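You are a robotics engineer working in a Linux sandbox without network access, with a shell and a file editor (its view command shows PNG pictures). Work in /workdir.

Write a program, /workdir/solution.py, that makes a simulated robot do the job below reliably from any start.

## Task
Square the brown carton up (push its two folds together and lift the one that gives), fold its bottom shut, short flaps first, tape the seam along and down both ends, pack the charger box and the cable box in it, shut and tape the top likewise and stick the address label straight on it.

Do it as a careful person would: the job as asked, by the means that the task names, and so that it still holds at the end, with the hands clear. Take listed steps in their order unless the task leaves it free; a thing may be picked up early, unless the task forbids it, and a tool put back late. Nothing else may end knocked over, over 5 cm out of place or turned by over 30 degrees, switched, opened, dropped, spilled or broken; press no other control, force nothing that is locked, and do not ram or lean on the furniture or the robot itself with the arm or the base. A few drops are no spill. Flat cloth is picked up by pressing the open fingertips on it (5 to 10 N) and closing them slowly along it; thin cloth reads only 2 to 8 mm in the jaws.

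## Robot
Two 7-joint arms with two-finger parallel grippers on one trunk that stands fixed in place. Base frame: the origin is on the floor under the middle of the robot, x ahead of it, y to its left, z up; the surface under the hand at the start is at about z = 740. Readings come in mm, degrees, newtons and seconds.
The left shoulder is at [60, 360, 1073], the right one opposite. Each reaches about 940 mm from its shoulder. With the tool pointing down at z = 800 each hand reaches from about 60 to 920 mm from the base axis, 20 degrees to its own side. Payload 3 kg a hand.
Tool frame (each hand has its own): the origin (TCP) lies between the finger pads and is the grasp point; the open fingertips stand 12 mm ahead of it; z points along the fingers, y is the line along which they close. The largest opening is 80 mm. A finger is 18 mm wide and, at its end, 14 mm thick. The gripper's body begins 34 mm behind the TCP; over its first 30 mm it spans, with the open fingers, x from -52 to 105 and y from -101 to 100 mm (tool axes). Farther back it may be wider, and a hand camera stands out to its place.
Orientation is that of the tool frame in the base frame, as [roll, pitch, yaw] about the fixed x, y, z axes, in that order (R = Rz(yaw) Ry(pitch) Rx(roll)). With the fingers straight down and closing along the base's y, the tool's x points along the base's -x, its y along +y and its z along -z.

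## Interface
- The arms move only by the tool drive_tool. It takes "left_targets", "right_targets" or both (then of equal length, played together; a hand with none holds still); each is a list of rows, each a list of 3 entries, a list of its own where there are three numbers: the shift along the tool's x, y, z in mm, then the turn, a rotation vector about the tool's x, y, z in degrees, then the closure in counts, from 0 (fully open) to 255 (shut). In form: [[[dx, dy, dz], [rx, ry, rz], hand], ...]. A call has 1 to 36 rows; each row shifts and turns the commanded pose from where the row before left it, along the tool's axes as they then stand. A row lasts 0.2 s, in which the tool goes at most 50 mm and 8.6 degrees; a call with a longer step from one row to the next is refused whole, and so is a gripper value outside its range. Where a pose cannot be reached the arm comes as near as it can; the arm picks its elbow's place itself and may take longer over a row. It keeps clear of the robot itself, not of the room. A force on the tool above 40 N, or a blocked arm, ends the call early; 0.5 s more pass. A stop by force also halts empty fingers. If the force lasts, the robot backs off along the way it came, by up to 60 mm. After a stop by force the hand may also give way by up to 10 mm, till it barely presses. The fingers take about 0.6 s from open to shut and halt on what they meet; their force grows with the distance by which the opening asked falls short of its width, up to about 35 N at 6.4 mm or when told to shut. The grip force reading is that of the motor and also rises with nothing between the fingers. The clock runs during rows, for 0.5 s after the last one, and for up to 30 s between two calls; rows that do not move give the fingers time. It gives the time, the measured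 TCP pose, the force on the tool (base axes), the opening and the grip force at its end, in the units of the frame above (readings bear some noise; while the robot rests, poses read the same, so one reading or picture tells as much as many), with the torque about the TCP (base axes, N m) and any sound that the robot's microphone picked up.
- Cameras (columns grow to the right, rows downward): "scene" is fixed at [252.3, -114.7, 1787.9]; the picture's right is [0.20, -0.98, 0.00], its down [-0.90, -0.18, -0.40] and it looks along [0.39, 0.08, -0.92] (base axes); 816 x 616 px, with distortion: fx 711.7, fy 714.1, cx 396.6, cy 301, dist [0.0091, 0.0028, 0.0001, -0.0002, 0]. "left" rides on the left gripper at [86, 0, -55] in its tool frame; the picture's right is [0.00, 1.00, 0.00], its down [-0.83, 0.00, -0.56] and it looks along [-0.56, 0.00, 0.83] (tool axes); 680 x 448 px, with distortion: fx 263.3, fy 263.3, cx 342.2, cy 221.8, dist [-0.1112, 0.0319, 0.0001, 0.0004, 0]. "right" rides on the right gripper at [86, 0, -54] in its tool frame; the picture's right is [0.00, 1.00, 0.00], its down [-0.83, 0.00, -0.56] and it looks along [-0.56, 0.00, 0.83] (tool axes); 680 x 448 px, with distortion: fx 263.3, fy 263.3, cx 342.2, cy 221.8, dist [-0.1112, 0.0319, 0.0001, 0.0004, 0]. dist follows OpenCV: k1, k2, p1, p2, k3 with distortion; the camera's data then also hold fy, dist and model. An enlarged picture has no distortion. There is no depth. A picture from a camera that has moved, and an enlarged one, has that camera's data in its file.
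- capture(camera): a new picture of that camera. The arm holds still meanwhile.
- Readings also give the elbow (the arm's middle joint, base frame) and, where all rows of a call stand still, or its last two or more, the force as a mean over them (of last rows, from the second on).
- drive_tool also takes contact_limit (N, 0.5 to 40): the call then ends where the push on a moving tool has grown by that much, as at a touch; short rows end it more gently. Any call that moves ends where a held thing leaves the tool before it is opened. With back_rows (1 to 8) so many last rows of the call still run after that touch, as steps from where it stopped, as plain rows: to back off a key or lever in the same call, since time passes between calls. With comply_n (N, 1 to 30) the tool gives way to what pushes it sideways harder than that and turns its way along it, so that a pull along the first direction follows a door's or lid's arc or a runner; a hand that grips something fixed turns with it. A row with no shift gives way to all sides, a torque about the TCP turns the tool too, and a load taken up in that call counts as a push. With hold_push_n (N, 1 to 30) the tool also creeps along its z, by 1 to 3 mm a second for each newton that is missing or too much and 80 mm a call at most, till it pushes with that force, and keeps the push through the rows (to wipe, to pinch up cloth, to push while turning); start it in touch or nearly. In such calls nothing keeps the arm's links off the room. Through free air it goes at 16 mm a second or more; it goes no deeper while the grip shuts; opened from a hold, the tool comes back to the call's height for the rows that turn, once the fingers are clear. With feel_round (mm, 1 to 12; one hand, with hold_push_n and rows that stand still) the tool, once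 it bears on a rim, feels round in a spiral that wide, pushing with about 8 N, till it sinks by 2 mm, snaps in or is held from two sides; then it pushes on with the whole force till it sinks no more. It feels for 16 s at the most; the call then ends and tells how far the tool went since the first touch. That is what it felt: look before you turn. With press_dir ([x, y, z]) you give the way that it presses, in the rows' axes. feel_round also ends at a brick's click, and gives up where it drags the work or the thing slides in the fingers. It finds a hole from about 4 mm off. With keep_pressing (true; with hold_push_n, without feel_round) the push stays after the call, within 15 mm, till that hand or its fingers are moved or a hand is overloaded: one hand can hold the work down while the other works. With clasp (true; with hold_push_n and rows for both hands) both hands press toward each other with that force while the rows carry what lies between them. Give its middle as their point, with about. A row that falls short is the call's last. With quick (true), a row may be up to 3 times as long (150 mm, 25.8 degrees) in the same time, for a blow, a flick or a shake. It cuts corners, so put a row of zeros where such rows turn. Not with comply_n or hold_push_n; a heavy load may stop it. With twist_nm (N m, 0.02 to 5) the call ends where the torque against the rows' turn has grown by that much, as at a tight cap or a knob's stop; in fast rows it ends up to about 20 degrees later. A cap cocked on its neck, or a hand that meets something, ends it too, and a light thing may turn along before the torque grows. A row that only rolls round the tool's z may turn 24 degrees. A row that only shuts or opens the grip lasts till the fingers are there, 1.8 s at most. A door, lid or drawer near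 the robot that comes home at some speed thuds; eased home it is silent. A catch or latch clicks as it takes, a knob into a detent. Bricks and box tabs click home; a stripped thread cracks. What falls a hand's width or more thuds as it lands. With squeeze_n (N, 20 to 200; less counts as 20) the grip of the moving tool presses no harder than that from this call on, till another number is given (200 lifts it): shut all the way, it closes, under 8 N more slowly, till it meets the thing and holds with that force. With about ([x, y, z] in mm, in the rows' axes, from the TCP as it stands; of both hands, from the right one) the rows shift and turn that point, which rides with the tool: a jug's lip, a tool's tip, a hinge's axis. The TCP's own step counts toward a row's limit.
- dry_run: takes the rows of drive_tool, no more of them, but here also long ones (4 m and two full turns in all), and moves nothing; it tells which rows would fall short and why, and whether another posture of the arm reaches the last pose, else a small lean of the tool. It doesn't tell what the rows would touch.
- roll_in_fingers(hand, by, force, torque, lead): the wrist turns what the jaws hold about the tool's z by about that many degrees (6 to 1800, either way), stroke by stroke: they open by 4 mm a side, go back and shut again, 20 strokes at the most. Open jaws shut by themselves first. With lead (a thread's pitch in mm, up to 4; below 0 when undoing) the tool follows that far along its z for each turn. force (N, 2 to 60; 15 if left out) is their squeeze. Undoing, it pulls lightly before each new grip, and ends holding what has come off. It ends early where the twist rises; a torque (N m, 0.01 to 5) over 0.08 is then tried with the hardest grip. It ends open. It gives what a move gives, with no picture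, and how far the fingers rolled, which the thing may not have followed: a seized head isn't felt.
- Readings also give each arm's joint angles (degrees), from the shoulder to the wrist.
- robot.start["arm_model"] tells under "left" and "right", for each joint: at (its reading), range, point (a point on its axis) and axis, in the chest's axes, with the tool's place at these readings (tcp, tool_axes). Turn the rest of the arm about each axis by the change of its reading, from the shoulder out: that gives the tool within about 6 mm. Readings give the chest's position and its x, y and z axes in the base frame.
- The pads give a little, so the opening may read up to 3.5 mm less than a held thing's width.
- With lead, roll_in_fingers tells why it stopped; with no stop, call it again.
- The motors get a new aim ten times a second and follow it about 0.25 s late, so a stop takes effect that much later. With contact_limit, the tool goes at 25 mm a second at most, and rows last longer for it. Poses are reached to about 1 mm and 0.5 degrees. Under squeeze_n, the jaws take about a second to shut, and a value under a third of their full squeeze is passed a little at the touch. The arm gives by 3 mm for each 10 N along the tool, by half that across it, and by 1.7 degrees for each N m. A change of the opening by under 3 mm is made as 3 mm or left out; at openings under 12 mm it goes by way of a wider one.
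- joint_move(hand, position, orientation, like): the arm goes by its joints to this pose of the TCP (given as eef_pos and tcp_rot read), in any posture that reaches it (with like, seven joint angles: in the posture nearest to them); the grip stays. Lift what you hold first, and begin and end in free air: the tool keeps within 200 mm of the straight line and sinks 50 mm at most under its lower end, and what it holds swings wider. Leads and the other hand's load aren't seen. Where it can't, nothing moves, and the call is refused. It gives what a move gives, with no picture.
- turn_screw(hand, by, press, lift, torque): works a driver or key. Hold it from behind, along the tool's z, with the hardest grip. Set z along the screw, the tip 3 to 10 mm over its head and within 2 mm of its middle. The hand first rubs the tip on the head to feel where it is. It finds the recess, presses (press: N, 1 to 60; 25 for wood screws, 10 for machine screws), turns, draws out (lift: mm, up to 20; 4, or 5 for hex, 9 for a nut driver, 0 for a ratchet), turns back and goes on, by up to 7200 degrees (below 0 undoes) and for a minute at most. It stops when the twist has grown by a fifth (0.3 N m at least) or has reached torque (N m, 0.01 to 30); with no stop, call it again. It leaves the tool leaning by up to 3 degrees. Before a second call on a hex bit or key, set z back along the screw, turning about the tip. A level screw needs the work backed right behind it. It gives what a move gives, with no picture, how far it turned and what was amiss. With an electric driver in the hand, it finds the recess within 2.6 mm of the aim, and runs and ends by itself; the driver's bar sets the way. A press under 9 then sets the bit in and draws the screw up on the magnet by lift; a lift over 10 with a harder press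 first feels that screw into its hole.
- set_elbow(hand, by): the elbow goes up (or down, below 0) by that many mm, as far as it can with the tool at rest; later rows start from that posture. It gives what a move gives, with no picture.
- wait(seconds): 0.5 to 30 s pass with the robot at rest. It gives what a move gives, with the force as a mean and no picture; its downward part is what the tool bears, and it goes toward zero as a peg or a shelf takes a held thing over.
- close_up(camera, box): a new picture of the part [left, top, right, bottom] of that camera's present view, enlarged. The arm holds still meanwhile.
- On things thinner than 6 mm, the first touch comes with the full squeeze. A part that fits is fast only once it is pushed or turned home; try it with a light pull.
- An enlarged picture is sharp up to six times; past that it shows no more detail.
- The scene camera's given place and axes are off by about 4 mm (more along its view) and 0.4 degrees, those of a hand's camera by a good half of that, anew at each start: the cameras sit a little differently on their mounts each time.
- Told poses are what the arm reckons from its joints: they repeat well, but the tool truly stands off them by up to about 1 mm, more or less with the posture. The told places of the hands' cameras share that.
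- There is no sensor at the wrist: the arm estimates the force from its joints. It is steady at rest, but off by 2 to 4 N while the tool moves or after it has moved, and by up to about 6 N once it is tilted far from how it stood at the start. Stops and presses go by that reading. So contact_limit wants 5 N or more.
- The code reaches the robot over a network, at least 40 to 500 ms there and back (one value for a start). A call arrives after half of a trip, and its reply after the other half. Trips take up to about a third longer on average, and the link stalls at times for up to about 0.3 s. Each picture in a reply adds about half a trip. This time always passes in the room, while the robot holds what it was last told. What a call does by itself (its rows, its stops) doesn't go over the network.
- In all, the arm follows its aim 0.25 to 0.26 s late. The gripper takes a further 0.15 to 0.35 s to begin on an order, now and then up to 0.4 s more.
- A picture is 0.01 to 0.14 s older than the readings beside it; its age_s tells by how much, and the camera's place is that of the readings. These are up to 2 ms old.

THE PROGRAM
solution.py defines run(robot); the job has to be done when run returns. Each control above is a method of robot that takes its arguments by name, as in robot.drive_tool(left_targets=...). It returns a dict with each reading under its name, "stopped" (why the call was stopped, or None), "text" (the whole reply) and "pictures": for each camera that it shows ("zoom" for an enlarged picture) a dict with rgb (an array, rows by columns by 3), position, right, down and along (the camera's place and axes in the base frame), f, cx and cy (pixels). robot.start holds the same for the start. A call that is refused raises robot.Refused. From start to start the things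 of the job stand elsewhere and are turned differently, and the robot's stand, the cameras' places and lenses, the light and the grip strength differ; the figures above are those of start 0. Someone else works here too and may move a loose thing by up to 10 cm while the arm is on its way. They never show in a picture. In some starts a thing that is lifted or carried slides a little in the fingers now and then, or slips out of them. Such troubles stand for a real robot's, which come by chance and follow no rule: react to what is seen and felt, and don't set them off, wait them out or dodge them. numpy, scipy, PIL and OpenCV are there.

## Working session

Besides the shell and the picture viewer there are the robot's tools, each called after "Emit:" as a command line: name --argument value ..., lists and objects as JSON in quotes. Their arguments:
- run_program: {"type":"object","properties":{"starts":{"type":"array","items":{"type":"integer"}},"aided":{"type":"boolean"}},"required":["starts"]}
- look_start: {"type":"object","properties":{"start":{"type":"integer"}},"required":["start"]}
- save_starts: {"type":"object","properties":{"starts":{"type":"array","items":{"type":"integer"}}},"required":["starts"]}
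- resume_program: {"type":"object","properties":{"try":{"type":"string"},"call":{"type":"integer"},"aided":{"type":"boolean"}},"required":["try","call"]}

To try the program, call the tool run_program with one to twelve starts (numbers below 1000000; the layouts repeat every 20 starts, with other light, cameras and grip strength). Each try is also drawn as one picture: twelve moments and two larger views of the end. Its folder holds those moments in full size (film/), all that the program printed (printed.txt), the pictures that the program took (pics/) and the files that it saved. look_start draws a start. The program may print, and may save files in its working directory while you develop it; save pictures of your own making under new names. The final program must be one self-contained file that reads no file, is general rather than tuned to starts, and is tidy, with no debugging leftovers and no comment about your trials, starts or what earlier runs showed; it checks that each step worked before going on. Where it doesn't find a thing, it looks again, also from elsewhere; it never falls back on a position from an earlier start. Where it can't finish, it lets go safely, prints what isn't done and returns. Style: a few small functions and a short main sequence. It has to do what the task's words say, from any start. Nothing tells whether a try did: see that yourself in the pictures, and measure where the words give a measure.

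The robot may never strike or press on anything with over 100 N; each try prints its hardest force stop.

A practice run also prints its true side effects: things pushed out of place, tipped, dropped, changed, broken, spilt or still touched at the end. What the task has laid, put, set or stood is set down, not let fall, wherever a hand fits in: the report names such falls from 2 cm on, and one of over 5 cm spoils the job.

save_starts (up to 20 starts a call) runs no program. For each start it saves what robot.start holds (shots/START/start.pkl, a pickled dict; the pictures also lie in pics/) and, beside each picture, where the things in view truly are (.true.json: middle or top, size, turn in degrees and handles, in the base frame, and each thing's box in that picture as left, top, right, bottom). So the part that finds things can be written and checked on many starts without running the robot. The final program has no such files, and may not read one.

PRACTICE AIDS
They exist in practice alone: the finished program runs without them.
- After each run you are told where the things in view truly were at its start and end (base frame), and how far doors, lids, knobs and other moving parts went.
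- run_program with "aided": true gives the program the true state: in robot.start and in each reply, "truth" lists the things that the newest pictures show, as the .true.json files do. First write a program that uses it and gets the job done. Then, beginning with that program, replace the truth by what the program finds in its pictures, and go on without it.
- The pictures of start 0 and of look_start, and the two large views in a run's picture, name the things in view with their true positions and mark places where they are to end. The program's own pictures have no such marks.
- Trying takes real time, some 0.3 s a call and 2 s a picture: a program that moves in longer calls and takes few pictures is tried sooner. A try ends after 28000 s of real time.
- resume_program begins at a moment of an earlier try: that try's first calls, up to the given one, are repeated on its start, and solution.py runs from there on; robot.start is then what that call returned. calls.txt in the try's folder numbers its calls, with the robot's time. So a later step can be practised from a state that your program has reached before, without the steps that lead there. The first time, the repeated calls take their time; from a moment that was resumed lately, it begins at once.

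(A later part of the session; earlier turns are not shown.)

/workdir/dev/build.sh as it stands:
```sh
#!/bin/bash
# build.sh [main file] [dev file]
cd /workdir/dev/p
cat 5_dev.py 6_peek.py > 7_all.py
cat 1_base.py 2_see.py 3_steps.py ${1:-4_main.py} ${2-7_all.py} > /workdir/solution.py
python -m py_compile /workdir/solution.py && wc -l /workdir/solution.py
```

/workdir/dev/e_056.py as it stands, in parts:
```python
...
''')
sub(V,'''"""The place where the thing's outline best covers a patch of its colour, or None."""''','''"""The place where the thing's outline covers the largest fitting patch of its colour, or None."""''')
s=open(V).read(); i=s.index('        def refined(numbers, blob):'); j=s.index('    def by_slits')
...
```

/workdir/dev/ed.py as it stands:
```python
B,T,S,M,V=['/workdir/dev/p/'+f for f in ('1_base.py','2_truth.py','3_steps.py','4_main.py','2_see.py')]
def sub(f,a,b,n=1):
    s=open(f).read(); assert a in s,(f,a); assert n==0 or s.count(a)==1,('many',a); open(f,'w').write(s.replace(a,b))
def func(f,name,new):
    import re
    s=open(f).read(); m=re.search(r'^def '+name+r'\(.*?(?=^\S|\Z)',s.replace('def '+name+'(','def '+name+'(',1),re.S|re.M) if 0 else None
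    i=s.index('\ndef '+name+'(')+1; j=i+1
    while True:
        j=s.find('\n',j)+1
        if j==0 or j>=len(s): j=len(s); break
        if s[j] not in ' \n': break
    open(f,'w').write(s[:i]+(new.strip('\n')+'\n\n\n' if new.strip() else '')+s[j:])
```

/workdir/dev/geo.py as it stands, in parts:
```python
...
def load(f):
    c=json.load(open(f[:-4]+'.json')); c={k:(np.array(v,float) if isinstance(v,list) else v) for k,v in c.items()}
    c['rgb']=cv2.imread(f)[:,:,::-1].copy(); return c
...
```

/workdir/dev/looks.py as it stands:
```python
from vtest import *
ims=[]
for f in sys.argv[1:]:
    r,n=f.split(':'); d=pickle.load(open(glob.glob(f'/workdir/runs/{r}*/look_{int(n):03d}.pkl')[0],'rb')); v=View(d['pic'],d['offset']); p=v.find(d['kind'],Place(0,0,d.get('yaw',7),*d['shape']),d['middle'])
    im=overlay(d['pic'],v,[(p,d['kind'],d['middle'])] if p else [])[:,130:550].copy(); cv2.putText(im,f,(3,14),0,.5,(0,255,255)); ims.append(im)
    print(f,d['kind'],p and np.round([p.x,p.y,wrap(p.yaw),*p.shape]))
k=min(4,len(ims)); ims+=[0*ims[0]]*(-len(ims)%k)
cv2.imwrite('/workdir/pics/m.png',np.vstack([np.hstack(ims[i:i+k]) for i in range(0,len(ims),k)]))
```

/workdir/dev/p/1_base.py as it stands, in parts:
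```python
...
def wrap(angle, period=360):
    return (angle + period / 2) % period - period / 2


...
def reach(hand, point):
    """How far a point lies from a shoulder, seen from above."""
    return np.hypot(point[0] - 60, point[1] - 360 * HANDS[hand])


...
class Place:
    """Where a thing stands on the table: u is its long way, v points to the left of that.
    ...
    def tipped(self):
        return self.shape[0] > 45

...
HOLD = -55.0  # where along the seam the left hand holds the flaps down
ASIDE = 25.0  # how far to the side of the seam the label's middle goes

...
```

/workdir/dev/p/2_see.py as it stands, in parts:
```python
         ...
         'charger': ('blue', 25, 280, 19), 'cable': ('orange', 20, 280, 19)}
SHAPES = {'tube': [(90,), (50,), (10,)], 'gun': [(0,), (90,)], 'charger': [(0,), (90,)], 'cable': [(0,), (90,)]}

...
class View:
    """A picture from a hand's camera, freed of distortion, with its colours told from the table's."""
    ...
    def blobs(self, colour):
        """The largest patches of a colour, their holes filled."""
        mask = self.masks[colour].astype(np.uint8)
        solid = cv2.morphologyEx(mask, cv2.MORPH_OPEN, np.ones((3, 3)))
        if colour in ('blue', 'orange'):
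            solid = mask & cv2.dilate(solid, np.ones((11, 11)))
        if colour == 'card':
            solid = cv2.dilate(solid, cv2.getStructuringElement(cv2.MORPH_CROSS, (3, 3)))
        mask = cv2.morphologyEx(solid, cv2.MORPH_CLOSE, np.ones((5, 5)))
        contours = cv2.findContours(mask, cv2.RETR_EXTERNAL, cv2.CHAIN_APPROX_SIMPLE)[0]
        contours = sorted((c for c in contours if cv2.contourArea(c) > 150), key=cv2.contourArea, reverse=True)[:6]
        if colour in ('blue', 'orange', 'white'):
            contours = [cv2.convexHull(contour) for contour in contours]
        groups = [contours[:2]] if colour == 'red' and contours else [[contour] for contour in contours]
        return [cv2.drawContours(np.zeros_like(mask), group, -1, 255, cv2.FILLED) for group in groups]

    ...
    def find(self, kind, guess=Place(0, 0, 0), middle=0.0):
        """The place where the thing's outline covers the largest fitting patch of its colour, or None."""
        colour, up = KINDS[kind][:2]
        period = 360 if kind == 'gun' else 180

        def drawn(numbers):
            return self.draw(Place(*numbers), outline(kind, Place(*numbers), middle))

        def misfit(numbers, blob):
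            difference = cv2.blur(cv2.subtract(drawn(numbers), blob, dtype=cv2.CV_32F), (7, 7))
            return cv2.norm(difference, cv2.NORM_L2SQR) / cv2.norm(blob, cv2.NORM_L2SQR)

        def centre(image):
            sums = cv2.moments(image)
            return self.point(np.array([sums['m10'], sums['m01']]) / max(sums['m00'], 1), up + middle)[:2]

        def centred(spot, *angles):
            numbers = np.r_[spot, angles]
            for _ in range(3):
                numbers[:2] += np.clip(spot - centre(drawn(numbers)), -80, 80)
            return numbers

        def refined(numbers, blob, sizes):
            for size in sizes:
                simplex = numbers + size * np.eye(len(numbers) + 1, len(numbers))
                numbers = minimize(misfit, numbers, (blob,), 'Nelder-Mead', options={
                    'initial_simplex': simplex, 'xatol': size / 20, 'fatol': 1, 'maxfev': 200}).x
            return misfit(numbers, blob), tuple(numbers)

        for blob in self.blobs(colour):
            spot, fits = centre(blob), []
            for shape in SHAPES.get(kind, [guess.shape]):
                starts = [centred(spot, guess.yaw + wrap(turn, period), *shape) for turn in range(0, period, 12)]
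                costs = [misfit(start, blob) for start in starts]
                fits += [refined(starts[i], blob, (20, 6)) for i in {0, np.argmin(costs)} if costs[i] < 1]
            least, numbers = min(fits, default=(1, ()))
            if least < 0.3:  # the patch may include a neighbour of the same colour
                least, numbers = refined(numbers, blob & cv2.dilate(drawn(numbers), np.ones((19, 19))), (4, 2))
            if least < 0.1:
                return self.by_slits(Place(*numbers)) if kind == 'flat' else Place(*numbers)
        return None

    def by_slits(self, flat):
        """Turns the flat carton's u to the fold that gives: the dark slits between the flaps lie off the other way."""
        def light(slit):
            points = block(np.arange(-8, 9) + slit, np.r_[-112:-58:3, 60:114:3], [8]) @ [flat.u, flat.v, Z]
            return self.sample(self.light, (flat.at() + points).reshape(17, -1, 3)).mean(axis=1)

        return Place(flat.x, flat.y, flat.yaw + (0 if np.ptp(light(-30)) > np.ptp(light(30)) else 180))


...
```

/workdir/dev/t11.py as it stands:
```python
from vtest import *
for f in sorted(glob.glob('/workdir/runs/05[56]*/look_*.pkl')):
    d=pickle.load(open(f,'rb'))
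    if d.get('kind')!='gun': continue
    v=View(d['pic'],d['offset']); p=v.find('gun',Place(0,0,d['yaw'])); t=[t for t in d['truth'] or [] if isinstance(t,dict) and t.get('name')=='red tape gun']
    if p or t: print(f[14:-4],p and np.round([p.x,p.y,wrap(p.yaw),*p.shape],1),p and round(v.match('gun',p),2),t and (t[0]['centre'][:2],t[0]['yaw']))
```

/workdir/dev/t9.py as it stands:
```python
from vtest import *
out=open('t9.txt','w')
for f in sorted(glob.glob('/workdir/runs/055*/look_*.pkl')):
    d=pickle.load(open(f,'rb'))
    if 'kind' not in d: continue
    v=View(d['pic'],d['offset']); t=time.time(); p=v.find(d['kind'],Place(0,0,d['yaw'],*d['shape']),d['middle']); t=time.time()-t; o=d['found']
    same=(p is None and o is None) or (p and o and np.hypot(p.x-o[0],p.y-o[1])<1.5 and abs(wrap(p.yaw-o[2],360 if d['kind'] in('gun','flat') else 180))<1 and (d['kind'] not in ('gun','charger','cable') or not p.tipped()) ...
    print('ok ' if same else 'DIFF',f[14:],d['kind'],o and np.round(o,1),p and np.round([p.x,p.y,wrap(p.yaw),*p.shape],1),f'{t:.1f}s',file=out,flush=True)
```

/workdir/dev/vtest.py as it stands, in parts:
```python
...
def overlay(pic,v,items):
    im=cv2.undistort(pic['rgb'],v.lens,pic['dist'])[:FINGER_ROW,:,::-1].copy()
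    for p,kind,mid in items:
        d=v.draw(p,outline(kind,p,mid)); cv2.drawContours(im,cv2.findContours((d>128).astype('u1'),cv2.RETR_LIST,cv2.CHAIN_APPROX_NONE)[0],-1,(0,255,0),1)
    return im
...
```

```bash
cd /workdir/dev; python looks.py 055_start102:485 055_start102:489 055_start102:491 055_start102:506 055_start102:508 055_start105:171 >/dev/null; sed -i 's/\[:,130:550\]//; s/k=min(4,/k=min(2,/' looks.py;  python looks.py 055_start102:485 055_start102:489 055_start102:491 055_start102:506 055_start102:508 055_start105:171
```

```text
055_start102:485 label [659. 309.   1.]
055_start102:489 label [649. 291.  90.]
055_start102:491 label [818. -40. -15.]
055_start102:506 label [678. 328. -89.]
055_start102:508 label [ 507. -102.    3.]
055_start105:171 charger [548. 259.  -0.  20.]
```

View /workdir/pics/m.png

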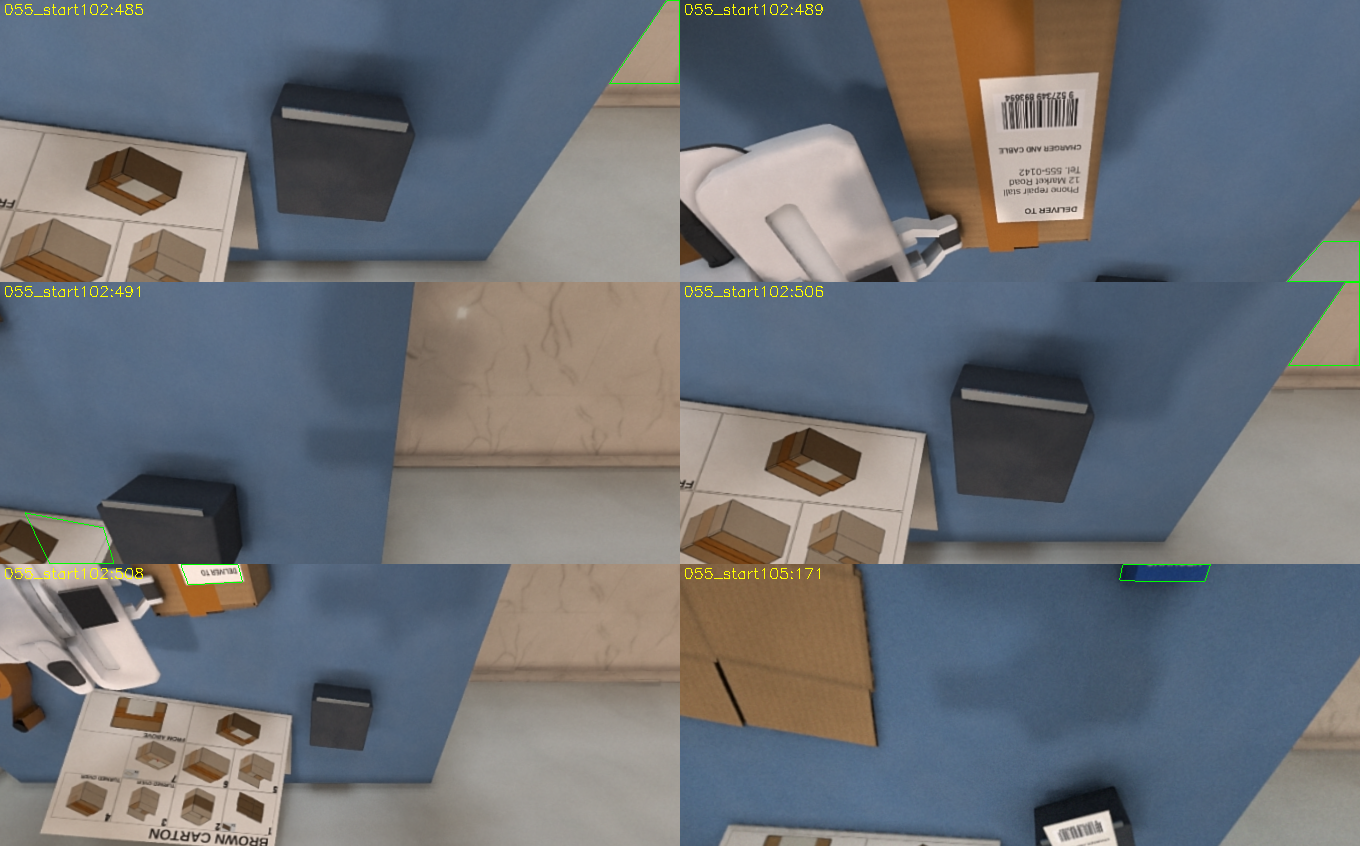

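```bash
cd /workdir/dev; cat > e_057c.py <<'E'
from ed import *
sub(V,'''        if colour in ('blue', 'orange', 'white'):
''','''        if colour == 'white':  # floor and walls are white too, but never wholly in the picture
            contours = [c for c in contours if c.min() > 0 and (c < np.subtract(mask.shape[::-1], 1)).all()]
        if colour in ('blue', 'orange', 'white'):
''')
sub(B,"ASIDE = 25.0","ASIDE = 22.0")
E
python e_057c.py; cat > t13.py <<'E'
from vtest import *
for f in sorted(glob.glob('/workdir/runs/055*/look_00[23].pkl')):
    d=pickle.load(open(f,'rb')); v=View(d['pic'],d['offset'])
    print(f[18:],*[k+':'+(','.join(f'{a:.0f}' for a in (p.x,p.y,wrap(p.yaw),*p.shape)) if (p:=v.find(k)) else '-') for k in ('flat','gun','label','charger','cable')])
for f in sorted(glob.glob('/workdir/runs/055*/look_*.pkl')):
    d=pickle.load(open(f,'rb'))
    if d.get('kind')=='label':
        p=View(d['pic'],d['offset']).find('label',Place(0,0,d['yaw']),d['middle'])
        if p: print(f[18:],np.round([p.x,p.y,p.yaw]))
E
python t13.py
timeout 300 python mock.py q 3 | cut -c1-150; ./build.sh
```

```text
start100/look_002.pkl flat:596,-52,-174 gun:567,-415,26,18 label:744,171,1 charger:567,282,90,45 cable:617,158,36,25
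start100/look_003.pkl flat:594,-51,-175 gun:566,-419,29,13 label:742,169,1 charger:- cable:615,156,36,18
start101/look_002.pkl flat:604,-184,-106 gun:639,-475,6,16 label:- charger:648,104,48,24 cable:706,243,-35,32
start101/look_003.pkl flat:608,-187,-107 gun:645,-482,8,10 label:- charger:651,98,51,-12 cable:709,244,-36,22
start102/look_002.pkl flat:446,-264,-147 gun:- label:777,74,-7 charger:694,-121,112,-173 cable:650,59,57,21
start102/look_003.pkl flat:444,-260,-149 gun:666,-621,22,-0 label:777,76,-8 charger:693,-119,-70,17 cable:651,62,57,-2
start104/look_002.pkl flat:569,-280,-35 gun:- label:805,73,17 charger:732,-105,-42,19 cable:569,121,-40,22
start104/look_003.pkl flat:574,-281,-33 gun:577,-604,39,11 label:801,65,18 charger:732,-109,-42,24 cable:569,112,-41,21
start105/look_002.pkl flat:594,-162,-103 gun:683,-412,22,19 label:850,228,21 charger:712,144,68,44 cable:602,233,8,18
start105/look_003.pkl flat:596,-164,-103 gun:688,-419,22,12 label:- charger:716,142,67,19 cable:602,233,10,6
start106/look_002.pkl flat:442,-161,155 gun:- label:800,146,19 charger:703,-45,-12,20 cable:685,-557,-45,20
start106/look_003.pkl flat:442,-163,154 gun:633,-575,11,14 label:796,144,20 charger:701,-46,-9,18 cable:648,145,15,5
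start102/look_455.pkl [773.  77.  -7.]
start102/look_473.pkl [501. -89.   3.]
start102/look_495.pkl [ 486. -122.    3.]
start102/look_510.pkl [ 487. -122.    3.]
start102/look_518.pkl [ 504. -121.    2.]
start104/look_333.pkl [811.  76.  18.]
start104/look_352.pkl [ 502. -105.   -3.]
The carton is packed, taped and labelled.
layout 3 time 755
  stand_bottom_up 732 right m7 732 [ 371. -132. 1070.] [  3. -50.  32. 167.  80.  42.  19.] tab175 feed275 board438
  stand_bottom_up 733 right m-1 733 [ 431. -199.  895.] [ 90. -88. -97. 143. 150. -17. -98.] tab45 feed272 board343
  flip_gun 967 right m12 967 [ 412. -394.  849.] [100.  31. -87. 162.  81.  29. -62.] tab68 feed324 board341
  flip_gun 970 right m11 970 [ 387. -394.  879.] [106.  53. -98. 163.  71.  57. -53.] tab105 feed379 board398
1233 /workdir/solution.py
```

```bash
cd /workdir/dev; cat > e_057d.py <<'E'
from ed import *
sub(V,"        if colour == 'white':  # floor and walls are white too, but never wholly in the picture","        if colour in ('white', 'orange'):  # a piece of floor or tape may look right where the picture cuts it")
s=open(V).read(); i=s.index('        def refined(numbers, blob, sizes):'); j=s.index('    def by_slits')
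open(V,'w').write(s[:i]+'''        def refined(numbers, blob, sizes):
            free, fixed = np.split(numbers, [5 if colour == 'card' else 3])
            for size in sizes:
                free = minimize(lambda trial: misfit(np.r_[trial, fixed], blob), free, method='Nelder-Mead', options={
                    'initial_simplex': free + size * np.eye(len(free) + 1, len(free)),
                    'xatol': size / 20, 'fatol': 1, 'maxfev': 200}).x
            return misfit(np.r_[free, fixed], blob), (*free, *fixed)

        fits = []
        for blob, shape in itertools.product(self.blobs(colour), SHAPES.get(kind, [guess.shape])):
            starts = [centred(centre(blob), guess.yaw + wrap(turn, period), *shape) for turn in range(0, period, 12)]
            costs = [misfit(start, blob) for start in starts]
            fits += [(*refined(starts[i], blob, (20, 6)), blob) for i in {0, np.argmin(costs)} if costs[i] < 1]
        least, numbers, blob = min(fits, key=lambda fit: fit[0], default=(1, (), None))
        if least > 0.3:
            return None
        if colour == 'card':  # the tape roll may adjoin the patch
            blob = blob & cv2.dilate(drawn(numbers), np.ones((19, 19)))
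        least, numbers = refined(numbers, blob, (4, 2))
        if least > 0.1:
            return None
        return self.by_slits(Place(*numbers)) if kind == 'flat' else Place(*numbers)

'''+s[j:])
sub(V,"covers the largest fitting patch of its colour","best covers a patch of its colour")
sub(V,"'gun': [(0,), (90,)], 'charger'","'gun': [(0,), (180,)], 'charger'")
sub(B,"return self.shape[0] > 45","return self.shape[0] > 0")
E
python e_057d.py; python t13.py | head -12;  timeout 500 python t9.py; grep -c ^ok t9.txt; grep DIFF t9.txt | grep -v -E "start105.*flat None \[|start100.*gun None \[" | cut -c1-170; awk '{print $NF}' t9.txt | sort -n | tail -2; python t11.py | grep -c None; ./build.sh
```

```text
start100/look_002.pkl flat:596,-52,-174 gun:567,-416,26,0 label:744,171,1 charger:567,282,89,0 cable:617,158,36,0
start100/look_003.pkl flat:594,-51,-175 gun:566,-418,29,0 label:742,169,1 charger:- cable:615,155,37,0
start101/look_002.pkl flat:604,-184,-106 gun:639,-475,6,0 label:- charger:648,104,49,0 cable:706,243,-35,0
start101/look_003.pkl flat:608,-187,-107 gun:645,-482,8,0 label:- charger:651,99,51,0 cable:-
start102/look_002.pkl flat:446,-264,-147 gun:- label:777,74,-7 charger:694,-121,-69,0 cable:650,59,57,0
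start102/look_003.pkl flat:444,-260,-149 gun:666,-621,22,0 label:777,76,-8 charger:693,-119,-70,0 cable:651,62,56,0
start104/look_002.pkl flat:569,-280,-35 gun:- label:805,73,17 charger:732,-104,-42,0 cable:569,121,-40,0
start104/look_003.pkl flat:574,-281,-33 gun:577,-604,39,0 label:801,65,18 charger:732,-109,-41,0 cable:569,112,-41,0
start105/look_002.pkl flat:594,-162,-103 gun:683,-412,22,0 label:850,228,21 charger:712,145,68,0 cable:602,233,8,0
start105/look_003.pkl flat:596,-164,-103 gun:688,-419,22,0 label:- charger:715,142,67,0 cable:-
start106/look_002.pkl flat:442,-161,155 gun:- label:800,146,19 charger:703,-44,-12,0 cable:651,148,14,0
start106/look_003.pkl flat:442,-163,154 gun:633,-575,11,0 label:796,144,20 charger:701,-46,-10,0 cable:647,145,14,0
177
DIFF 055_start102/look_473.pkl label [636.2 255.   90.5] [501.4 -88.8   2.9] 0.3s
DIFF 055_start102/look_487.pkl label [ 506.8 -102.7  182. ] None 0.0s
DIFF 055_start102/look_489.pkl label [666.3 275.5   4.9] None 0.4s
DIFF 055_start102/look_491.pkl label [819.2 -39.8 -14.3] None 0.1s
DIFF 055_start102/look_512.pkl label [646.9 268.2   0.3] None 0.4s
DIFF 055_start102/look_514.pkl label [816.2 -32.2 175. ] None 0.1s
DIFF 055_start104/look_089.pkl tube [489.7 -37.3 616.8  88.5] [ 489.4  -38.8 -103.1   89.2] 2.2s
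DIFF 055_start105/look_171.pkl charger None [547.9 259.2  -0.3   0. ] 0.8s
DIFF 055_start106/look_083.pkl tube [483.6 -16.5 350.6 105.3] [ 516.2   67.8 -106.3   38.4] 2.4s
2.2s
2.4s
1
1236 /workdir/solution.py
```

```bash
cd /workdir/dev; python t11.py | grep None
```

```text
056_start100/look_144 None None ([670.0, -165.0], 33.0)
```

Emit:
run_program --starts '[107,108,109,110,111,112]' --aided true

```text
start 107: the program ran to its end; ended at 132 s after 83 calls; force stops 0; side effects: none; picture: runs/057_start107/film.png
truly, at the start (base frame, mm): brown carton middle [620.0, -263.0, 742.0], turned -101.0 degrees; charger box middle [544.0, -63.0, 758.0], turned 44.0 degrees; brown carton inside top [576.0, -255.0, 813.0], turned -101.0 degrees; cable box middle [656.0, 88.0, 753.0], turned 119.0 degrees; address label middle [804.0, 49.0, 815.0], turned -93.0 degrees; brown carton back bottom flap middle [508.0, -383.0, 751.0], turned to 0.0 degrees (shut 90.0, open 0.0); brown carton right bottom flap middle [506.0, -414.0, 744.0], turned to -0.0 degrees (shut 90.0, open 0.0); brown carton front bottom flap middle [535.0, -246.0, 742.0], turned to 0.0 degrees (shut 90.0, open 0.0); brown carton left bottom flap middle [545.0, -218.0, 748.0], turned to 0.0 degrees (shut 90.0, open 0.0); brown carton back wall middle [592.0, -400.0, 751.0], turned to 178.0 degrees (shut 90.0, open 0.0); brown carton right wall middle [587.0, -430.0, 744.0], turned to 2.0 degrees (shut 90.0, open 0.0); brown carton left wall middle [626.0, -234.0, 748.0], turned to 2.0 degrees (shut 90.0, open 0.0); brown carton back top flap middle [677.0, -417.0, 751.0], turned to 0.0 degrees (shut 90.0, open 0.0); brown carton right top flap middle [667.0, -446.0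, 744.0], turned to -0.0 degrees (shut 90.0, open 0.0); label feeder middle [830.0, 47.0, 777.0], turned -93.0 degrees; brown carton front top flap middle [705.0, -280.0, 742.0], turned to 0.0 degrees (shut 90.0, open 0.0)
truly, at the end (base frame, mm): brown carton middle [620.0, -263.0, 742.0], turned -101.0 degrees; charger box middle [544.0, -63.0, 758.0], turned 44.0 degrees; brown carton inside top [576.0, -255.0, 813.0], turned -101.0 degrees; cable box middle [420.0, 261.0, 753.0], turned 90.0 degrees; address label middle [804.0, 49.0, 815.0], turned -93.0 degrees; brown carton back bottom flap middle [508.0, -383.0, 751.0], turned to 0.0 degrees (shut 90.0, open 0.0); brown carton right bottom flap middle [506.0, -414.0, 744.0], turned to -0.0 degrees (shut 90.0, open 0.0); brown carton back wall middle [592.0, -400.0, 751.0], turned to 178.0 degrees (shut 90.0, open 0.0); brown carton right wall middle [587.0, -430.0, 744.0], turned to 2.0 degrees (shut 90.0, open 0.0); brown carton front bottom flap middle [535.0, -246.0, 742.0], turned to 0.0 degrees (shut 90.0, open 0.0); brown carton left bottom flap middle [545.0, -218.0, 748.0], turned to 0.0 degrees (shut 90.0, open 0.0); brown carton left wall middle [626.0, -234.0, 748.0], turned to 2.0 degrees (shut 90.0, open 0.0); brown carton back top flap middle [677.0, -417.0, 751.0], turned to 0.0 degrees (shut 90.0, open 0.0); brown carton right top flap middle [667.0, -446.0, 744.0], turned to -0.0 degrees (shut 90.0, open 0.0)
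truly, parts that move: brown carton back bottom flap turns from 90 (shut) to 0 (open) degrees: 0 at the start, 0 to 0 on the way, 0 at the end; brown carton right bottom flap turns from 90 (shut) to 0 (open) degrees: -0 at the start, -0 to -0 on the way, -0 at the end; brown carton front bottom flap turns from 90 (shut) to 0 (open) degrees: 0 at the start, 0 to 0 on the way, 0 at the end; brown carton left bottom flap turns from 90 (shut) to 0 (open) degrees: 0 at the start, 0 to 0 on the way, 0 at the end; brown carton back wall turns from 90 (shut) to 0 (open) degrees: 178 at the start, 178 to 178 on the way, 178 at the end; brown carton right wall turns from 90 (shut) to 0 (open) degrees: 2 at the start, 2 to 2 on the way, 2 at the end; brown carton left wall turns from 90 (shut) to 0 (open) degrees: 2 at the start, 2 to 2 on the way, 2 at the end; brown carton back top flap turns from 90 (shut) to 0 (open) degrees: 0 at the start, 0 to 0 on the way, 0 at the end
park_box: the "cable" thing is no longer where it was
park_box: nothing of the kind "cable" is to be seen
park_box: nothing of the kind "cable" is to be seen
park_box: nothing of the kind "cable" is to be seen
park_box: nothing of the kind "cable" is to be seen
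GAVE UP moving one box out of the way

start 108: the program ran to its end; ended at 797 s after 351 calls; force stops 0; side effects: none; picture: runs/057_start108/film.png
truly, at the start (base frame, mm): brown carton middle [704.0, -132.0, 742.0], turned -79.0 degrees; charger box middle [671.0, 39.0, 758.0], turned -14.0 degrees; brown carton inside top [660.0, -141.0, 813.0], turned -79.0 degrees; cable box middle [580.0, 174.0, 753.0], turned 94.0 degrees; address label middle [802.0, 161.0, 815.0], turned -90.0 degrees; brown carton back bottom flap middle [647.0, -286.0, 751.0], turned to 0.0 degrees (shut 90.0, open 0.0); brown carton front bottom flap middle [619.0, -149.0, 742.0], turned to 0.0 degrees (shut 90.0, open 0.0); label feeder middle [828.0, 161.0, 777.0], turned -90.0 degrees; brown carton left bottom flap middle [617.0, -119.0, 748.0], turned to 0.0 degrees (shut 90.0, open 0.0); brown carton back wall middle [731.0, -269.0, 751.0], turned to 178.0 degrees (shut 90.0, open 0.0); red tape gun middle [639.0, -507.0, 769.0], turned 30.0 degrees; brown carton left wall middle [698.0, -102.0, 748.0], turned to 2.0 degrees (shut 90.0, open 0.0); brown carton back top flap middle [816.0, -252.0, 751.0], turned to 0.0 degrees (shut 90.0, open 0.0); brown carton front top flap middle [788.0, -115.0, 742.0], turned to 0.0 degrees (shut 90.0, open 0.0); brown carton left top flap middle [778.0, -86.0, 748.0], turned to 0.0 degrees (shut 90.0, open 0.0)
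truly, at the end (base frame, mm): brown carton middle [486.0, -55.0, 792.0], turned -1.0 degrees; address label middle [501.0, -105.0, 845.0], turned -91.0 degrees; brown carton back top flap middle [486.0, -163.0, 843.0], turned to 90.3 degrees (shut 90.0, open 0.0); brown carton back wall middle [485.0, -199.0, 792.0], turned to 91.1 degrees (shut 90.0, open 0.0); brown carton left top flap middle [420.0, -124.0, 839.0], turned to 90.0 degrees (shut 90.0, open 0.0); brown carton right top flap middle [552.0, -129.0, 839.0], turned to 90.0 degrees (shut 90.0, open 0.0); brown carton front top flap middle [485.0, -91.0, 843.0], turned to 90.3 degrees (shut 90.0, open 0.0); brown carton left wall middle [384.0, -124.0, 792.0], turned to 88.9 degrees (shut 90.0, open 0.0); red tape gun middle [649.0, -493.0, 769.0], turned 32.0 degrees; brown carton right wall middle [588.0, -129.0, 792.0], turned to 88.9 degrees (shut 90.0, open 0.0)
truly, parts that move: brown carton back bottom flap turns from 90 (shut) to 0 (open) degrees: 0 at the start, -61 to 90.6 on the way, 90 at the end; brown carton front bottom flap turns from 90 (shut) to 0 (open) degrees: 0 at the start, -60.4 to 90.5 on the way, 90 at the end; brown carton left bottom flap turns from 90 (shut) to 0 (open) degrees: 0 at the start, 0 to 154.5 on the way, 89.7 at the end; brown carton back wall turns from 90 (shut) to 0 (open) degrees: 178 at the start, 45 to 178 on the way, 91.1 at the end; brown carton left wall turns from 90 (shut) to 0 (open) degrees: 2 at the start, 2 to 135 on the way, 88.9 at the end; brown carton back top flap turns from 90 (shut) to 0 (open) degrees: 0 at the start, -54.6 to 90.5 on the way, 90.3 at the end; brown carton front top flap turns from 90 (shut) to 0 (open) degrees: 0 at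 the start, -55.3 to 90.4 on the way, 90.3 at the end; brown carton left top flap turns from 90 (shut) to 0 (open) degrees: 0 at the start, -24.3 to 156.8 on the way, 90 at the end
DONE

start 109: the program ran to its end; ended at 668 s after 286 calls; force stops 0; side effects: none; picture: runs/057_start109/film.png
truly, at the start (base frame, mm): brown carton middle [564.0, -154.0, 742.0], turned -123.0 degrees; charger box middle [603.0, 125.0, 758.0], turned 133.0 degrees; brown carton inside top [527.0, -130.0, 813.0], turned -123.0 degrees; cable box middle [490.0, 240.0, 753.0], turned -102.0 degrees; address label middle [748.0, 83.0, 815.0], turned -93.0 degrees; brown carton back wall middle [489.0, -271.0, 751.0], turned to 178.0 degrees (shut 90.0, open 0.0); brown carton left wall middle [581.0, -128.0, 748.0], turned to 2.0 degrees (shut 90.0, open 0.0); brown carton back top flap middle [562.0, -318.0, 751.0], turned to 0.0 degrees (shut 90.0, open 0.0); brown carton left top flap middle [650.0, -173.0, 748.0], turned to 0.0 degrees (shut 90.0, open 0.0); brown carton front top flap middle [637.0, -200.0, 742.0], turned to 0.0 degrees (shut 90.0, open 0.0); brown carton right wall middle [473.0, -297.0, 744.0], turned to 2.0 degrees (shut 90.0, open 0.0); brown carton right top flap middle [542.0, -341.0, 744.0], turned to -0.0 degrees (shut 90.0, open 0.0); brown carton back bottom flap middle [416.0, -225.0, 751.0], turned to 0.0 degrees (shut 90.0, open 0.0); brown carton left bottom flap middle [511.0, -84.0, 748.0], turned to 0.0 degrees (shut 90.0, open 0.0); brown carton front bottom flap middle [492.0, -107.0, 742.0], turned to 0.0 degrees (shut 90.0, open 0.0); brown carton right bottom flap middle [403.0, -252.0, 744.0], turned to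 -0.0 degrees (shut 90.0, open 0.0)
truly, at the end (base frame, mm): brown carton middle [523.0, 49.0, 861.0], turned 169.0 degrees; charger box middle [548.0, 261.0, 758.0], turned 89.0 degrees; brown carton inside top [509.0, -21.0, 906.0], turned 169.0 degrees; cable box middle [423.0, 262.0, 753.0], turned -90.0 degrees; address label middle [748.0, 83.0, 815.0], turned -93.0 degrees; brown carton front bottom flap middle [518.0, 22.0, 935.0], turned to 50.5 degrees (shut 90.0, open 0.0); brown carton back bottom flap middle [496.0, -63.0, 934.0], turned to 52.8 degrees (shut 90.0, open 0.0); brown carton back wall middle [490.0, -91.0, 861.0], turned to 92.1 degrees (shut 90.0, open 0.0); brown carton right bottom flap middle [441.0, -9.0, 909.0], turned to 88.5 degrees (shut 90.0, open 0.0); brown carton right wall middle [407.0, -1.0, 861.0], turned to 87.9 degrees (shut 90.0, open 0.0); brown carton left bottom flap middle [572.0, -33.0, 909.0], turned to 88.4 degrees (shut 90.0, open 0.0); red tape gun middle [669.0, -461.0, 769.0], turned 17.0 degrees
truly, parts that move: brown carton back wall turns from 90 (shut) to 0 (open) degrees: 178 at the start, 45 to 178 on the way, 92.1 at the end; brown carton left wall turns from 90 (shut) to 0 (open) degrees: 2 at the start, 2 to 135 on the way, 87.9 at the end; brown carton back top flap turns from 90 (shut) to 0 (open) degrees: 0 at the start, 0 to 2.3 on the way, 0.5 at the end; brown carton left top flap turns from 90 (shut) to 0 (open) degrees: 0 at the start, 0 to 0 on the way, -0 at the end; brown carton front top flap turns from 90 (shut) to 0 (open) degrees: 0 at the start, -0.3 to 2 on the way, 1.8 at the end; brown carton right wall turns from 90 (shut) to 0 (open) degrees: 2 at the start, 2 to 135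 on the way, 87.9 at the end; brown carton right top flap turns from 90 (shut) to 0 (open) degrees: -0 at the start, -0 to -0 on the way, -0 at the end; brown carton back bottom flap turns from 90 (shut) to 0 (open) degrees: 0 at the start, -58.5 to 90.4 on the way, 52.8 at the end
shut_and_tape: the tape does not stick
shut_and_tape: the tape does not stick
shut_and_tape: the tape does not stick
shut_and_tape: the tape does not stick
shut_and_tape: the tape does not stick
GAVE UP shutting and taping the bottom

start 110: the program ran to its end; ended at 632 s after 284 calls; force stops 0; side effects: none; picture: runs/057_start110/film.png
truly, at the start (base frame, mm): brown carton middle [645.0, -64.0, 742.0], turned -139.0 degrees; charger box middle [675.0, 171.0, 758.0], turned -16.0 degrees; brown carton inside top [616.0, -30.0, 813.0], turned -139.0 degrees; cable box middle [578.0, 282.0, 753.0], turned -177.0 degrees; address label middle [801.0, 230.0, 815.0], turned -70.0 degrees; brown carton back top flap middle [596.0, -221.0, 751.0], turned to 0.0 degrees (shut 90.0, open 0.0); brown carton back wall middle [540.0, -156.0, 751.0], turned to 178.0 degrees (shut 90.0, open 0.0); brown carton front top flap middle [702.0, -129.0, 742.0], turned to 0.0 degrees (shut 90.0, open 0.0); brown carton left top flap middle [722.0, -106.0, 748.0], turned to 0.0 degrees (shut 90.0, open 0.0); brown carton left wall middle [668.0, -44.0, 748.0], turned to 2.0 degrees (shut 90.0, open 0.0); brown carton back bottom flap middle [483.0, -91.0, 751.0], turned to 0.0 degrees (shut 90.0, open 0.0); brown carton right bottom flap middle [463.0, -114.0, 744.0], turned to -0.0 degrees (shut 90.0, open 0.0); brown carton front bottom flap middle [588.0, 1.0, 742.0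], turned to 0.0 degrees (shut 90.0, open 0.0); brown carton left bottom flap middle [613.0, 18.0, 748.0], turned to 0.0 degrees (shut 90.0, open 0.0); red tape gun middle [562.0, -437.0, 769.0], turned 33.0 degrees; label feeder middle [826.0, 239.0, 777.0], turned -70.0 degrees
truly, at the end (base frame, mm): brown carton middle [501.0, 161.0, 861.0], turned 172.0 degrees; charger box middle [542.0, 262.0, 758.0], turned -91.0 degrees; brown carton inside top [491.0, 90.0, 906.0], turned 172.0 degrees; cable box middle [421.0, 262.0, 753.0], turned -90.0 degrees; address label middle [801.0, 230.0, 815.0], turned -70.0 degrees; brown carton front bottom flap middle [496.0, 126.0, 912.0], turned to 90.4 degrees (shut 90.0, open 0.0); brown carton right bottom flap middle [423.0, 99.0, 906.0], turned to 93.8 degrees (shut 90.0, open 0.0); brown carton right wall middle [388.0, 104.0, 861.0], turned to 88.4 degrees (shut 90.0, open 0.0); brown carton back bottom flap middle [482.0, 55.0, 912.0], turned to 90.5 degrees (shut 90.0, open 0.0); brown carton left bottom flap middle [555.0, 82.0, 907.0], turned to 92.0 degrees (shut 90.0, open 0.0); brown carton front top flap middle [501.0, 161.0, 775.0], turned to 0.4 degrees (shut 90.0, open 0.0); brown carton left wall middle [590.0, 76.0, 861.0], turned to 88.4 degrees (shut 90.0, open 0.0); brown carton back wall middle [477.0, 19.0, 861.0], turned to 91.6 degrees (shut 90.0, open 0.0); brown carton right top flap middle [388.0, 105.0, 779.0], turned to 0.0 degrees (shut 90.0, open 0.0); red tape gun middle [735.0, -342.0, 789.0], turned 161.0 degrees
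truly, parts that move: brown carton back top flap turns from 90 (shut) to 0 (open) degrees: 0 at the start, -1.7 to 2 on the way, -1.4 at the end; brown carton back wall turns from 90 (shut) to 0 (open) degrees: 178 at the start, 45 to 178 on the way, 91.6 at the end; brown carton front top flap turns from 90 (shut) to 0 (open) degrees: 0 at the start, -0.1 to 11.5 on the way, 0.4 at the end; brown carton left top flap turns from 90 (shut) to 0 (open) degrees: 0 at the start, 0 to 0 on the way, 0 at the end; brown carton left wall turns from 90 (shut) to 0 (open) degrees: 2 at the start, 2 to 135 on the way, 88.4 at the end; brown carton back bottom flap turns from 90 (shut) to 0 (open) degrees: 0 at the start, -60.5 to 90.6 on the way, 90.5 at the end; brown carton right bottom flap turns from 90 (shut) to 0 (open) degrees: -0 at the start, -0 to 153.8 on the way, 93.8 at the end; brown carton front bottom flap turns from 90 (shut) to 0 (open) degrees: 0 at the start, -62 to 90.5 on the way, 90.4 at the end
park_box: stopped in row 8 (left hand): the held thing left the tool; the commanded pose is now the measured one
shut_and_tape: stopped in row 4 (right hand): the held thing left the tool; the commanded pose is now the measured one
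shut_and_tape: the right hand cannot reach
shut_and_tape: the right hand cannot reach
shut_and_tape: the right hand cannot reach
shut_and_tape: the right hand cannot reach
GAVE UP shutting and taping the bottom

start 111: the program ran to its end; ended at 112 s after 64 calls; force stops 0; side effects: none; picture: runs/057_start111/film.png
truly, at the start (base frame, mm): brown carton middle [664.0, -197.0, 742.0], turned -103.0 degrees; charger box middle [524.0, 29.0, 758.0], turned -130.0 degrees; brown carton inside top [621.0, -187.0, 813.0], turned -103.0 degrees; cable box middle [668.0, -18.0, 753.0], turned 81.0 degrees; address label middle [700.0, 161.0, 815.0], turned -116.0 degrees; brown carton back bottom flap middle [548.0, -313.0, 751.0], turned to 0.0 degrees (shut 90.0, open 0.0); label feeder middle [723.0, 149.0, 777.0], turned -116.0 degrees; brown carton back wall middle [632.0, -333.0, 751.0], turned to 178.0 degrees (shut 90.0, open 0.0); brown carton front bottom flap middle [580.0, -177.0, 742.0], turned to 0.0 degrees (shut 90.0, open 0.0); brown carton left bottom flap middle [591.0, -149.0, 748.0], turned to 0.0 degrees (shut 90.0, open 0.0); brown carton back top flap middle [716.0, -353.0, 751.0], turned to 0.0 degrees (shut 90.0, open 0.0); brown carton left wall middle [671.0, -168.0, 748.0], turned to 2.0 degrees (shut 90.0, open 0.0); brown carton front top flap middle [748.0, -217.0, 742.0], turned to 0.0 degrees (shut 90.0, open 0.0); brown carton left top flap middle [752.0, -187.0, 748.0], turned to 0.0 degrees (shut 90.0, open 0.0); red tape gun middle [684.0, -622.0, 769.0], turned -9.0 degrees
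truly, at the end (base frame, mm): brown carton middle [664.0, -197.0, 742.0], turned -103.0 degrees; charger box middle [422.0, 261.0, 758.0], turned -90.0 degrees; brown carton inside top [621.0, -187.0, 813.0], turned -103.0 degrees; cable box middle [668.0, -18.0, 753.0], turned 81.0 degrees; address label middle [700.0, 161.0, 815.0], turned -116.0 degrees; brown carton back bottom flap middle [548.0, -313.0, 751.0], turned to 0.0 degrees (shut 90.0, open 0.0); brown carton back wall middle [632.0, -333.0, 751.0], turned to 178.0 degrees (shut 90.0, open 0.0)
truly, parts that move: brown carton back bottom flap turns from 90 (shut) to 0 (open) degrees: 0 at the start, 0 to 0 on the way, 0 at the end; brown carton back wall turns from 90 (shut) to 0 (open) degrees: 178 at the start, 178 to 178 on the way, 178 at the end; brown carton front bottom flap turns from 90 (shut) to 0 (open) degrees: 0 at the start, 0 to 0 on the way, 0 at the end; brown carton left bottom flap turns from 90 (shut) to 0 (open) degrees: 0 at the start, 0 to 0 on the way, 0 at the end; brown carton back top flap turns from 90 (shut) to 0 (open) degrees: 0 at the start, 0 to 0 on the way, 0 at the end; brown carton left wall turns from 90 (shut) to 0 (open) degrees: 2 at the start, 2 to 2 on the way, 2 at the end; brown carton front top flap turns from 90 (shut) to 0 (open) degrees: 0 at the start, 0 to 0 on the way, 0 at the end; brown carton left top flap turns from 90 (shut) to 0 (open) degrees: 0 at the start, 0 to 0 on the way, 0 at the end
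park_box: the "cable" thing is no longer where it was
park_box: the "cable" thing is no longer where it was
park_box: the "cable" thing is no longer where it was
park_box: the "cable" thing is no longer where it was
park_box: the "cable" thing is no longer where it was
GAVE UP moving the other box out of the way

start 112: the program ran to its end; ended at 836 s after 359 calls; force stops 0; side effects: none; picture: runs/057_start112/film.png
truly, at the start (base frame, mm): charger box middle [635.0, -15.0, 758.0], turned -5.0 degrees; brown carton inside top [577.0, -202.0, 813.0], turned 140.0 degrees; cable box middle [591.0, 129.0, 753.0], turned 128.0 degrees; address label middle [798.0, 36.0, 815.0], turned -90.0 degrees; brown carton left top flap middle [519.0, -319.0, 748.0], turned to 0.0 degrees (shut 90.0, open 0.0); brown carton front top flap middle [493.0, -302.0, 742.0], turned to 0.0 degrees (shut 90.0, open 0.0); brown carton left wall middle [572.0, -255.0, 748.0], turned to 2.0 degrees (shut 90.0, open 0.0); red tape gun middle [528.0, -566.0, 769.0], turned 17.0 degrees; brown carton back top flap middle [386.0, -212.0, 751.0], turned to 0.0 degrees (shut 90.0, open 0.0); brown carton left bottom flap middle [625.0, -192.0, 748.0], turned to 0.0 degrees (shut 90.0, open 0.0); brown carton front bottom flap middle [604.0, -170.0, 742.0], turned to 0.0 degrees (shut 90.0, open 0.0); brown carton back wall middle [441.0, -146.0, 751.0], turned to 178.0 degrees (shut 90.0, open 0.0); brown carton right bottom flap middle [471.0, -64.0, 744.0], turned to -0.0 degrees (shut 90.0, open 0.0); brown carton back bottom flap middle [497.0, -80.0, 751.0], turned to 0.0 degrees (shut 90.0, open 0.0); label feeder middle [824.0, 36.0, 777.0], turned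 -90.0 degrees; leaflet middle [896.0, -295.0, 873.0], turned -101.0 degrees
truly, at the end (base frame, mm): brown carton middle [494.0, -56.0, 792.0], turned -2.0 degrees; address label middle [502.0, -107.0, 845.0], turned -92.0 degrees; brown carton back top flap middle [490.0, -164.0, 843.0], turned to 90.3 degrees (shut 90.0, open 0.0); brown carton back wall middle [489.0, -200.0, 792.0], turned to 90.3 degrees (shut 90.0, open 0.0); brown carton left top flap middle [425.0, -126.0, 839.0], turned to 90.2 degrees (shut 90.0, open 0.0); brown carton right top flap middle [558.0, -130.0, 839.0], turned to 90.1 degrees (shut 90.0, open 0.0); brown carton front top flap middle [492.0, -92.0, 843.0], turned to 90.3 degrees (shut 90.0, open 0.0); red tape gun middle [543.0, -558.0, 769.0], turned 18.0 degrees; brown carton left wall middle [390.0, -124.0, 792.0], turned to 89.7 degrees (shut 90.0, open 0.0); brown carton right wall middle [593.0, -132.0, 792.0], turned to 89.7 degrees (shut 90.0, open 0.0)
truly, parts that move: brown carton left top flap turns from 90 (shut) to 0 (open) degrees: 0 at the start, -24.3 to 154.3 on the way, 90.2 at the end; brown carton front top flap turns from 90 (shut) to 0 (open) degrees: 0 at the start, -58.2 to 90.5 on the way, 90.3 at the end; brown carton left wall turns from 90 (shut) to 0 (open) degrees: 2 at the start, 2 to 135 on the way, 89.7 at the end; brown carton back top flap turns from 90 (shut) to 0 (open) degrees: 0 at the start, -56.4 to 90.8 on the way, 90.3 at the end; brown carton left bottom flap turns from 90 (shut) to 0 (open) degrees: 0 at the start, 0 to 152.5 on the way, 89.7 at the end; brown carton front bottom flap turns from 90 (shut) to 0 (open) degrees: 0 at the start, -63.3 to 91 on the way, 90 at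 the end; brown carton back wall turns from 90 (shut) to 0 (open) degrees: 178 at the start, 45 to 178 on the way, 90.3 at the end; brown carton right bottom flap turns from 90 (shut) to 0 (open) degrees: -0 at the start, -0 to 156.1 on the way, 89.8 at the end
DONE
```

```bash
cd /workdir/dev
grep -E "^@|match|HITCH" ../runs/057_start107/log.txt | head -12 | cut -c1-100; grep -E "^@|match|HITCH" ../runs/057_start111/log.txt | head -8| cut -c1-100; ls ../runs/057_start107/look* | head -9 | sed 's/.*look_//' | tr '\n' ' '; ls ../runs/057_start111/look* | head -9| sed 's/.*look_//'| tr '\n' ' '
cat > t7.py <<'E'
from vtest import *
ims=[]
for f in sys.argv[1:]:
    r,n=f.split(':'); d=pickle.load(open(glob.glob(f'/workdir/runs/{r}*/look_{int(n):03d}.pkl')[0],'rb')); v=View(d['pic'],d['offset'])
    im=overlay(d['pic'],v,[])
    for c,col in (('orange',(0,255,0)),('red',(255,255,0)),('blue',(255,0,255))): cv2.drawContours(im,cv2.findContours(v.masks[c].astype('u1'),cv2.RETR_LIST,cv2.CHAIN_APPROX_NONE)[0],-1,col,1)
    cv2.putText(im,f,(3,14),0,.5,(0,255,255)); ims.append(im)
ims+=[0*ims[0]]*(len(ims)%2)
cv2.imwrite('/workdir/pics/m.png',np.vstack([np.hstack(ims[i:i+2]) for i in range(0,len(ims),2)]))
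E
```

```text
@6 t10 l cable 657,88,29,0 iou 0.97
  match cable -> 0.97
  match cable -> 0
HITCH ['park_box:591', 'confirm:489'] the "cable" thing is no longer where it was
@25 t42 l cable NONE
@27 t45 l cable NONE
@29 t48 l cable NONE
@31 t51 l cable NONE
@33 t54 l cable NONE
HITCH ['park_box:585', 'locate:483'] nothing of the kind "cable" is to be seen
@40 t65 l cable NONE
@42 t67 l cable NONE
@6 t10 l charger 525,32,-40,0 iou 0.98
  match charger -> 0.91
  match charger -> 0.89
@21 t36 l cable 670,-15,-9,0 iou 0.99
  match cable -> 0
HITCH ['park_box:589', 'pick_box:550', 'confirm:489'] the "cable" thing is no longer where it was
@30 t51 l cable 670,-15,-9,0 iou 0.98
  match cable -> 0
002.pkl 003.pkl 006.pkl 008.pkl 018.pkl 025.pkl 027.pkl 029.pkl 031.pkl 002.pkl 003.pkl 006.pkl 008.pkl 018.pkl 021.pkl 023.pkl 030.pkl 032.pkl 
```

```bash
cd /workdir/dev; python t7.py 057_start107:18 057_start107:27 057_start111:23 057_start107:31
```

```text
(no output)
```

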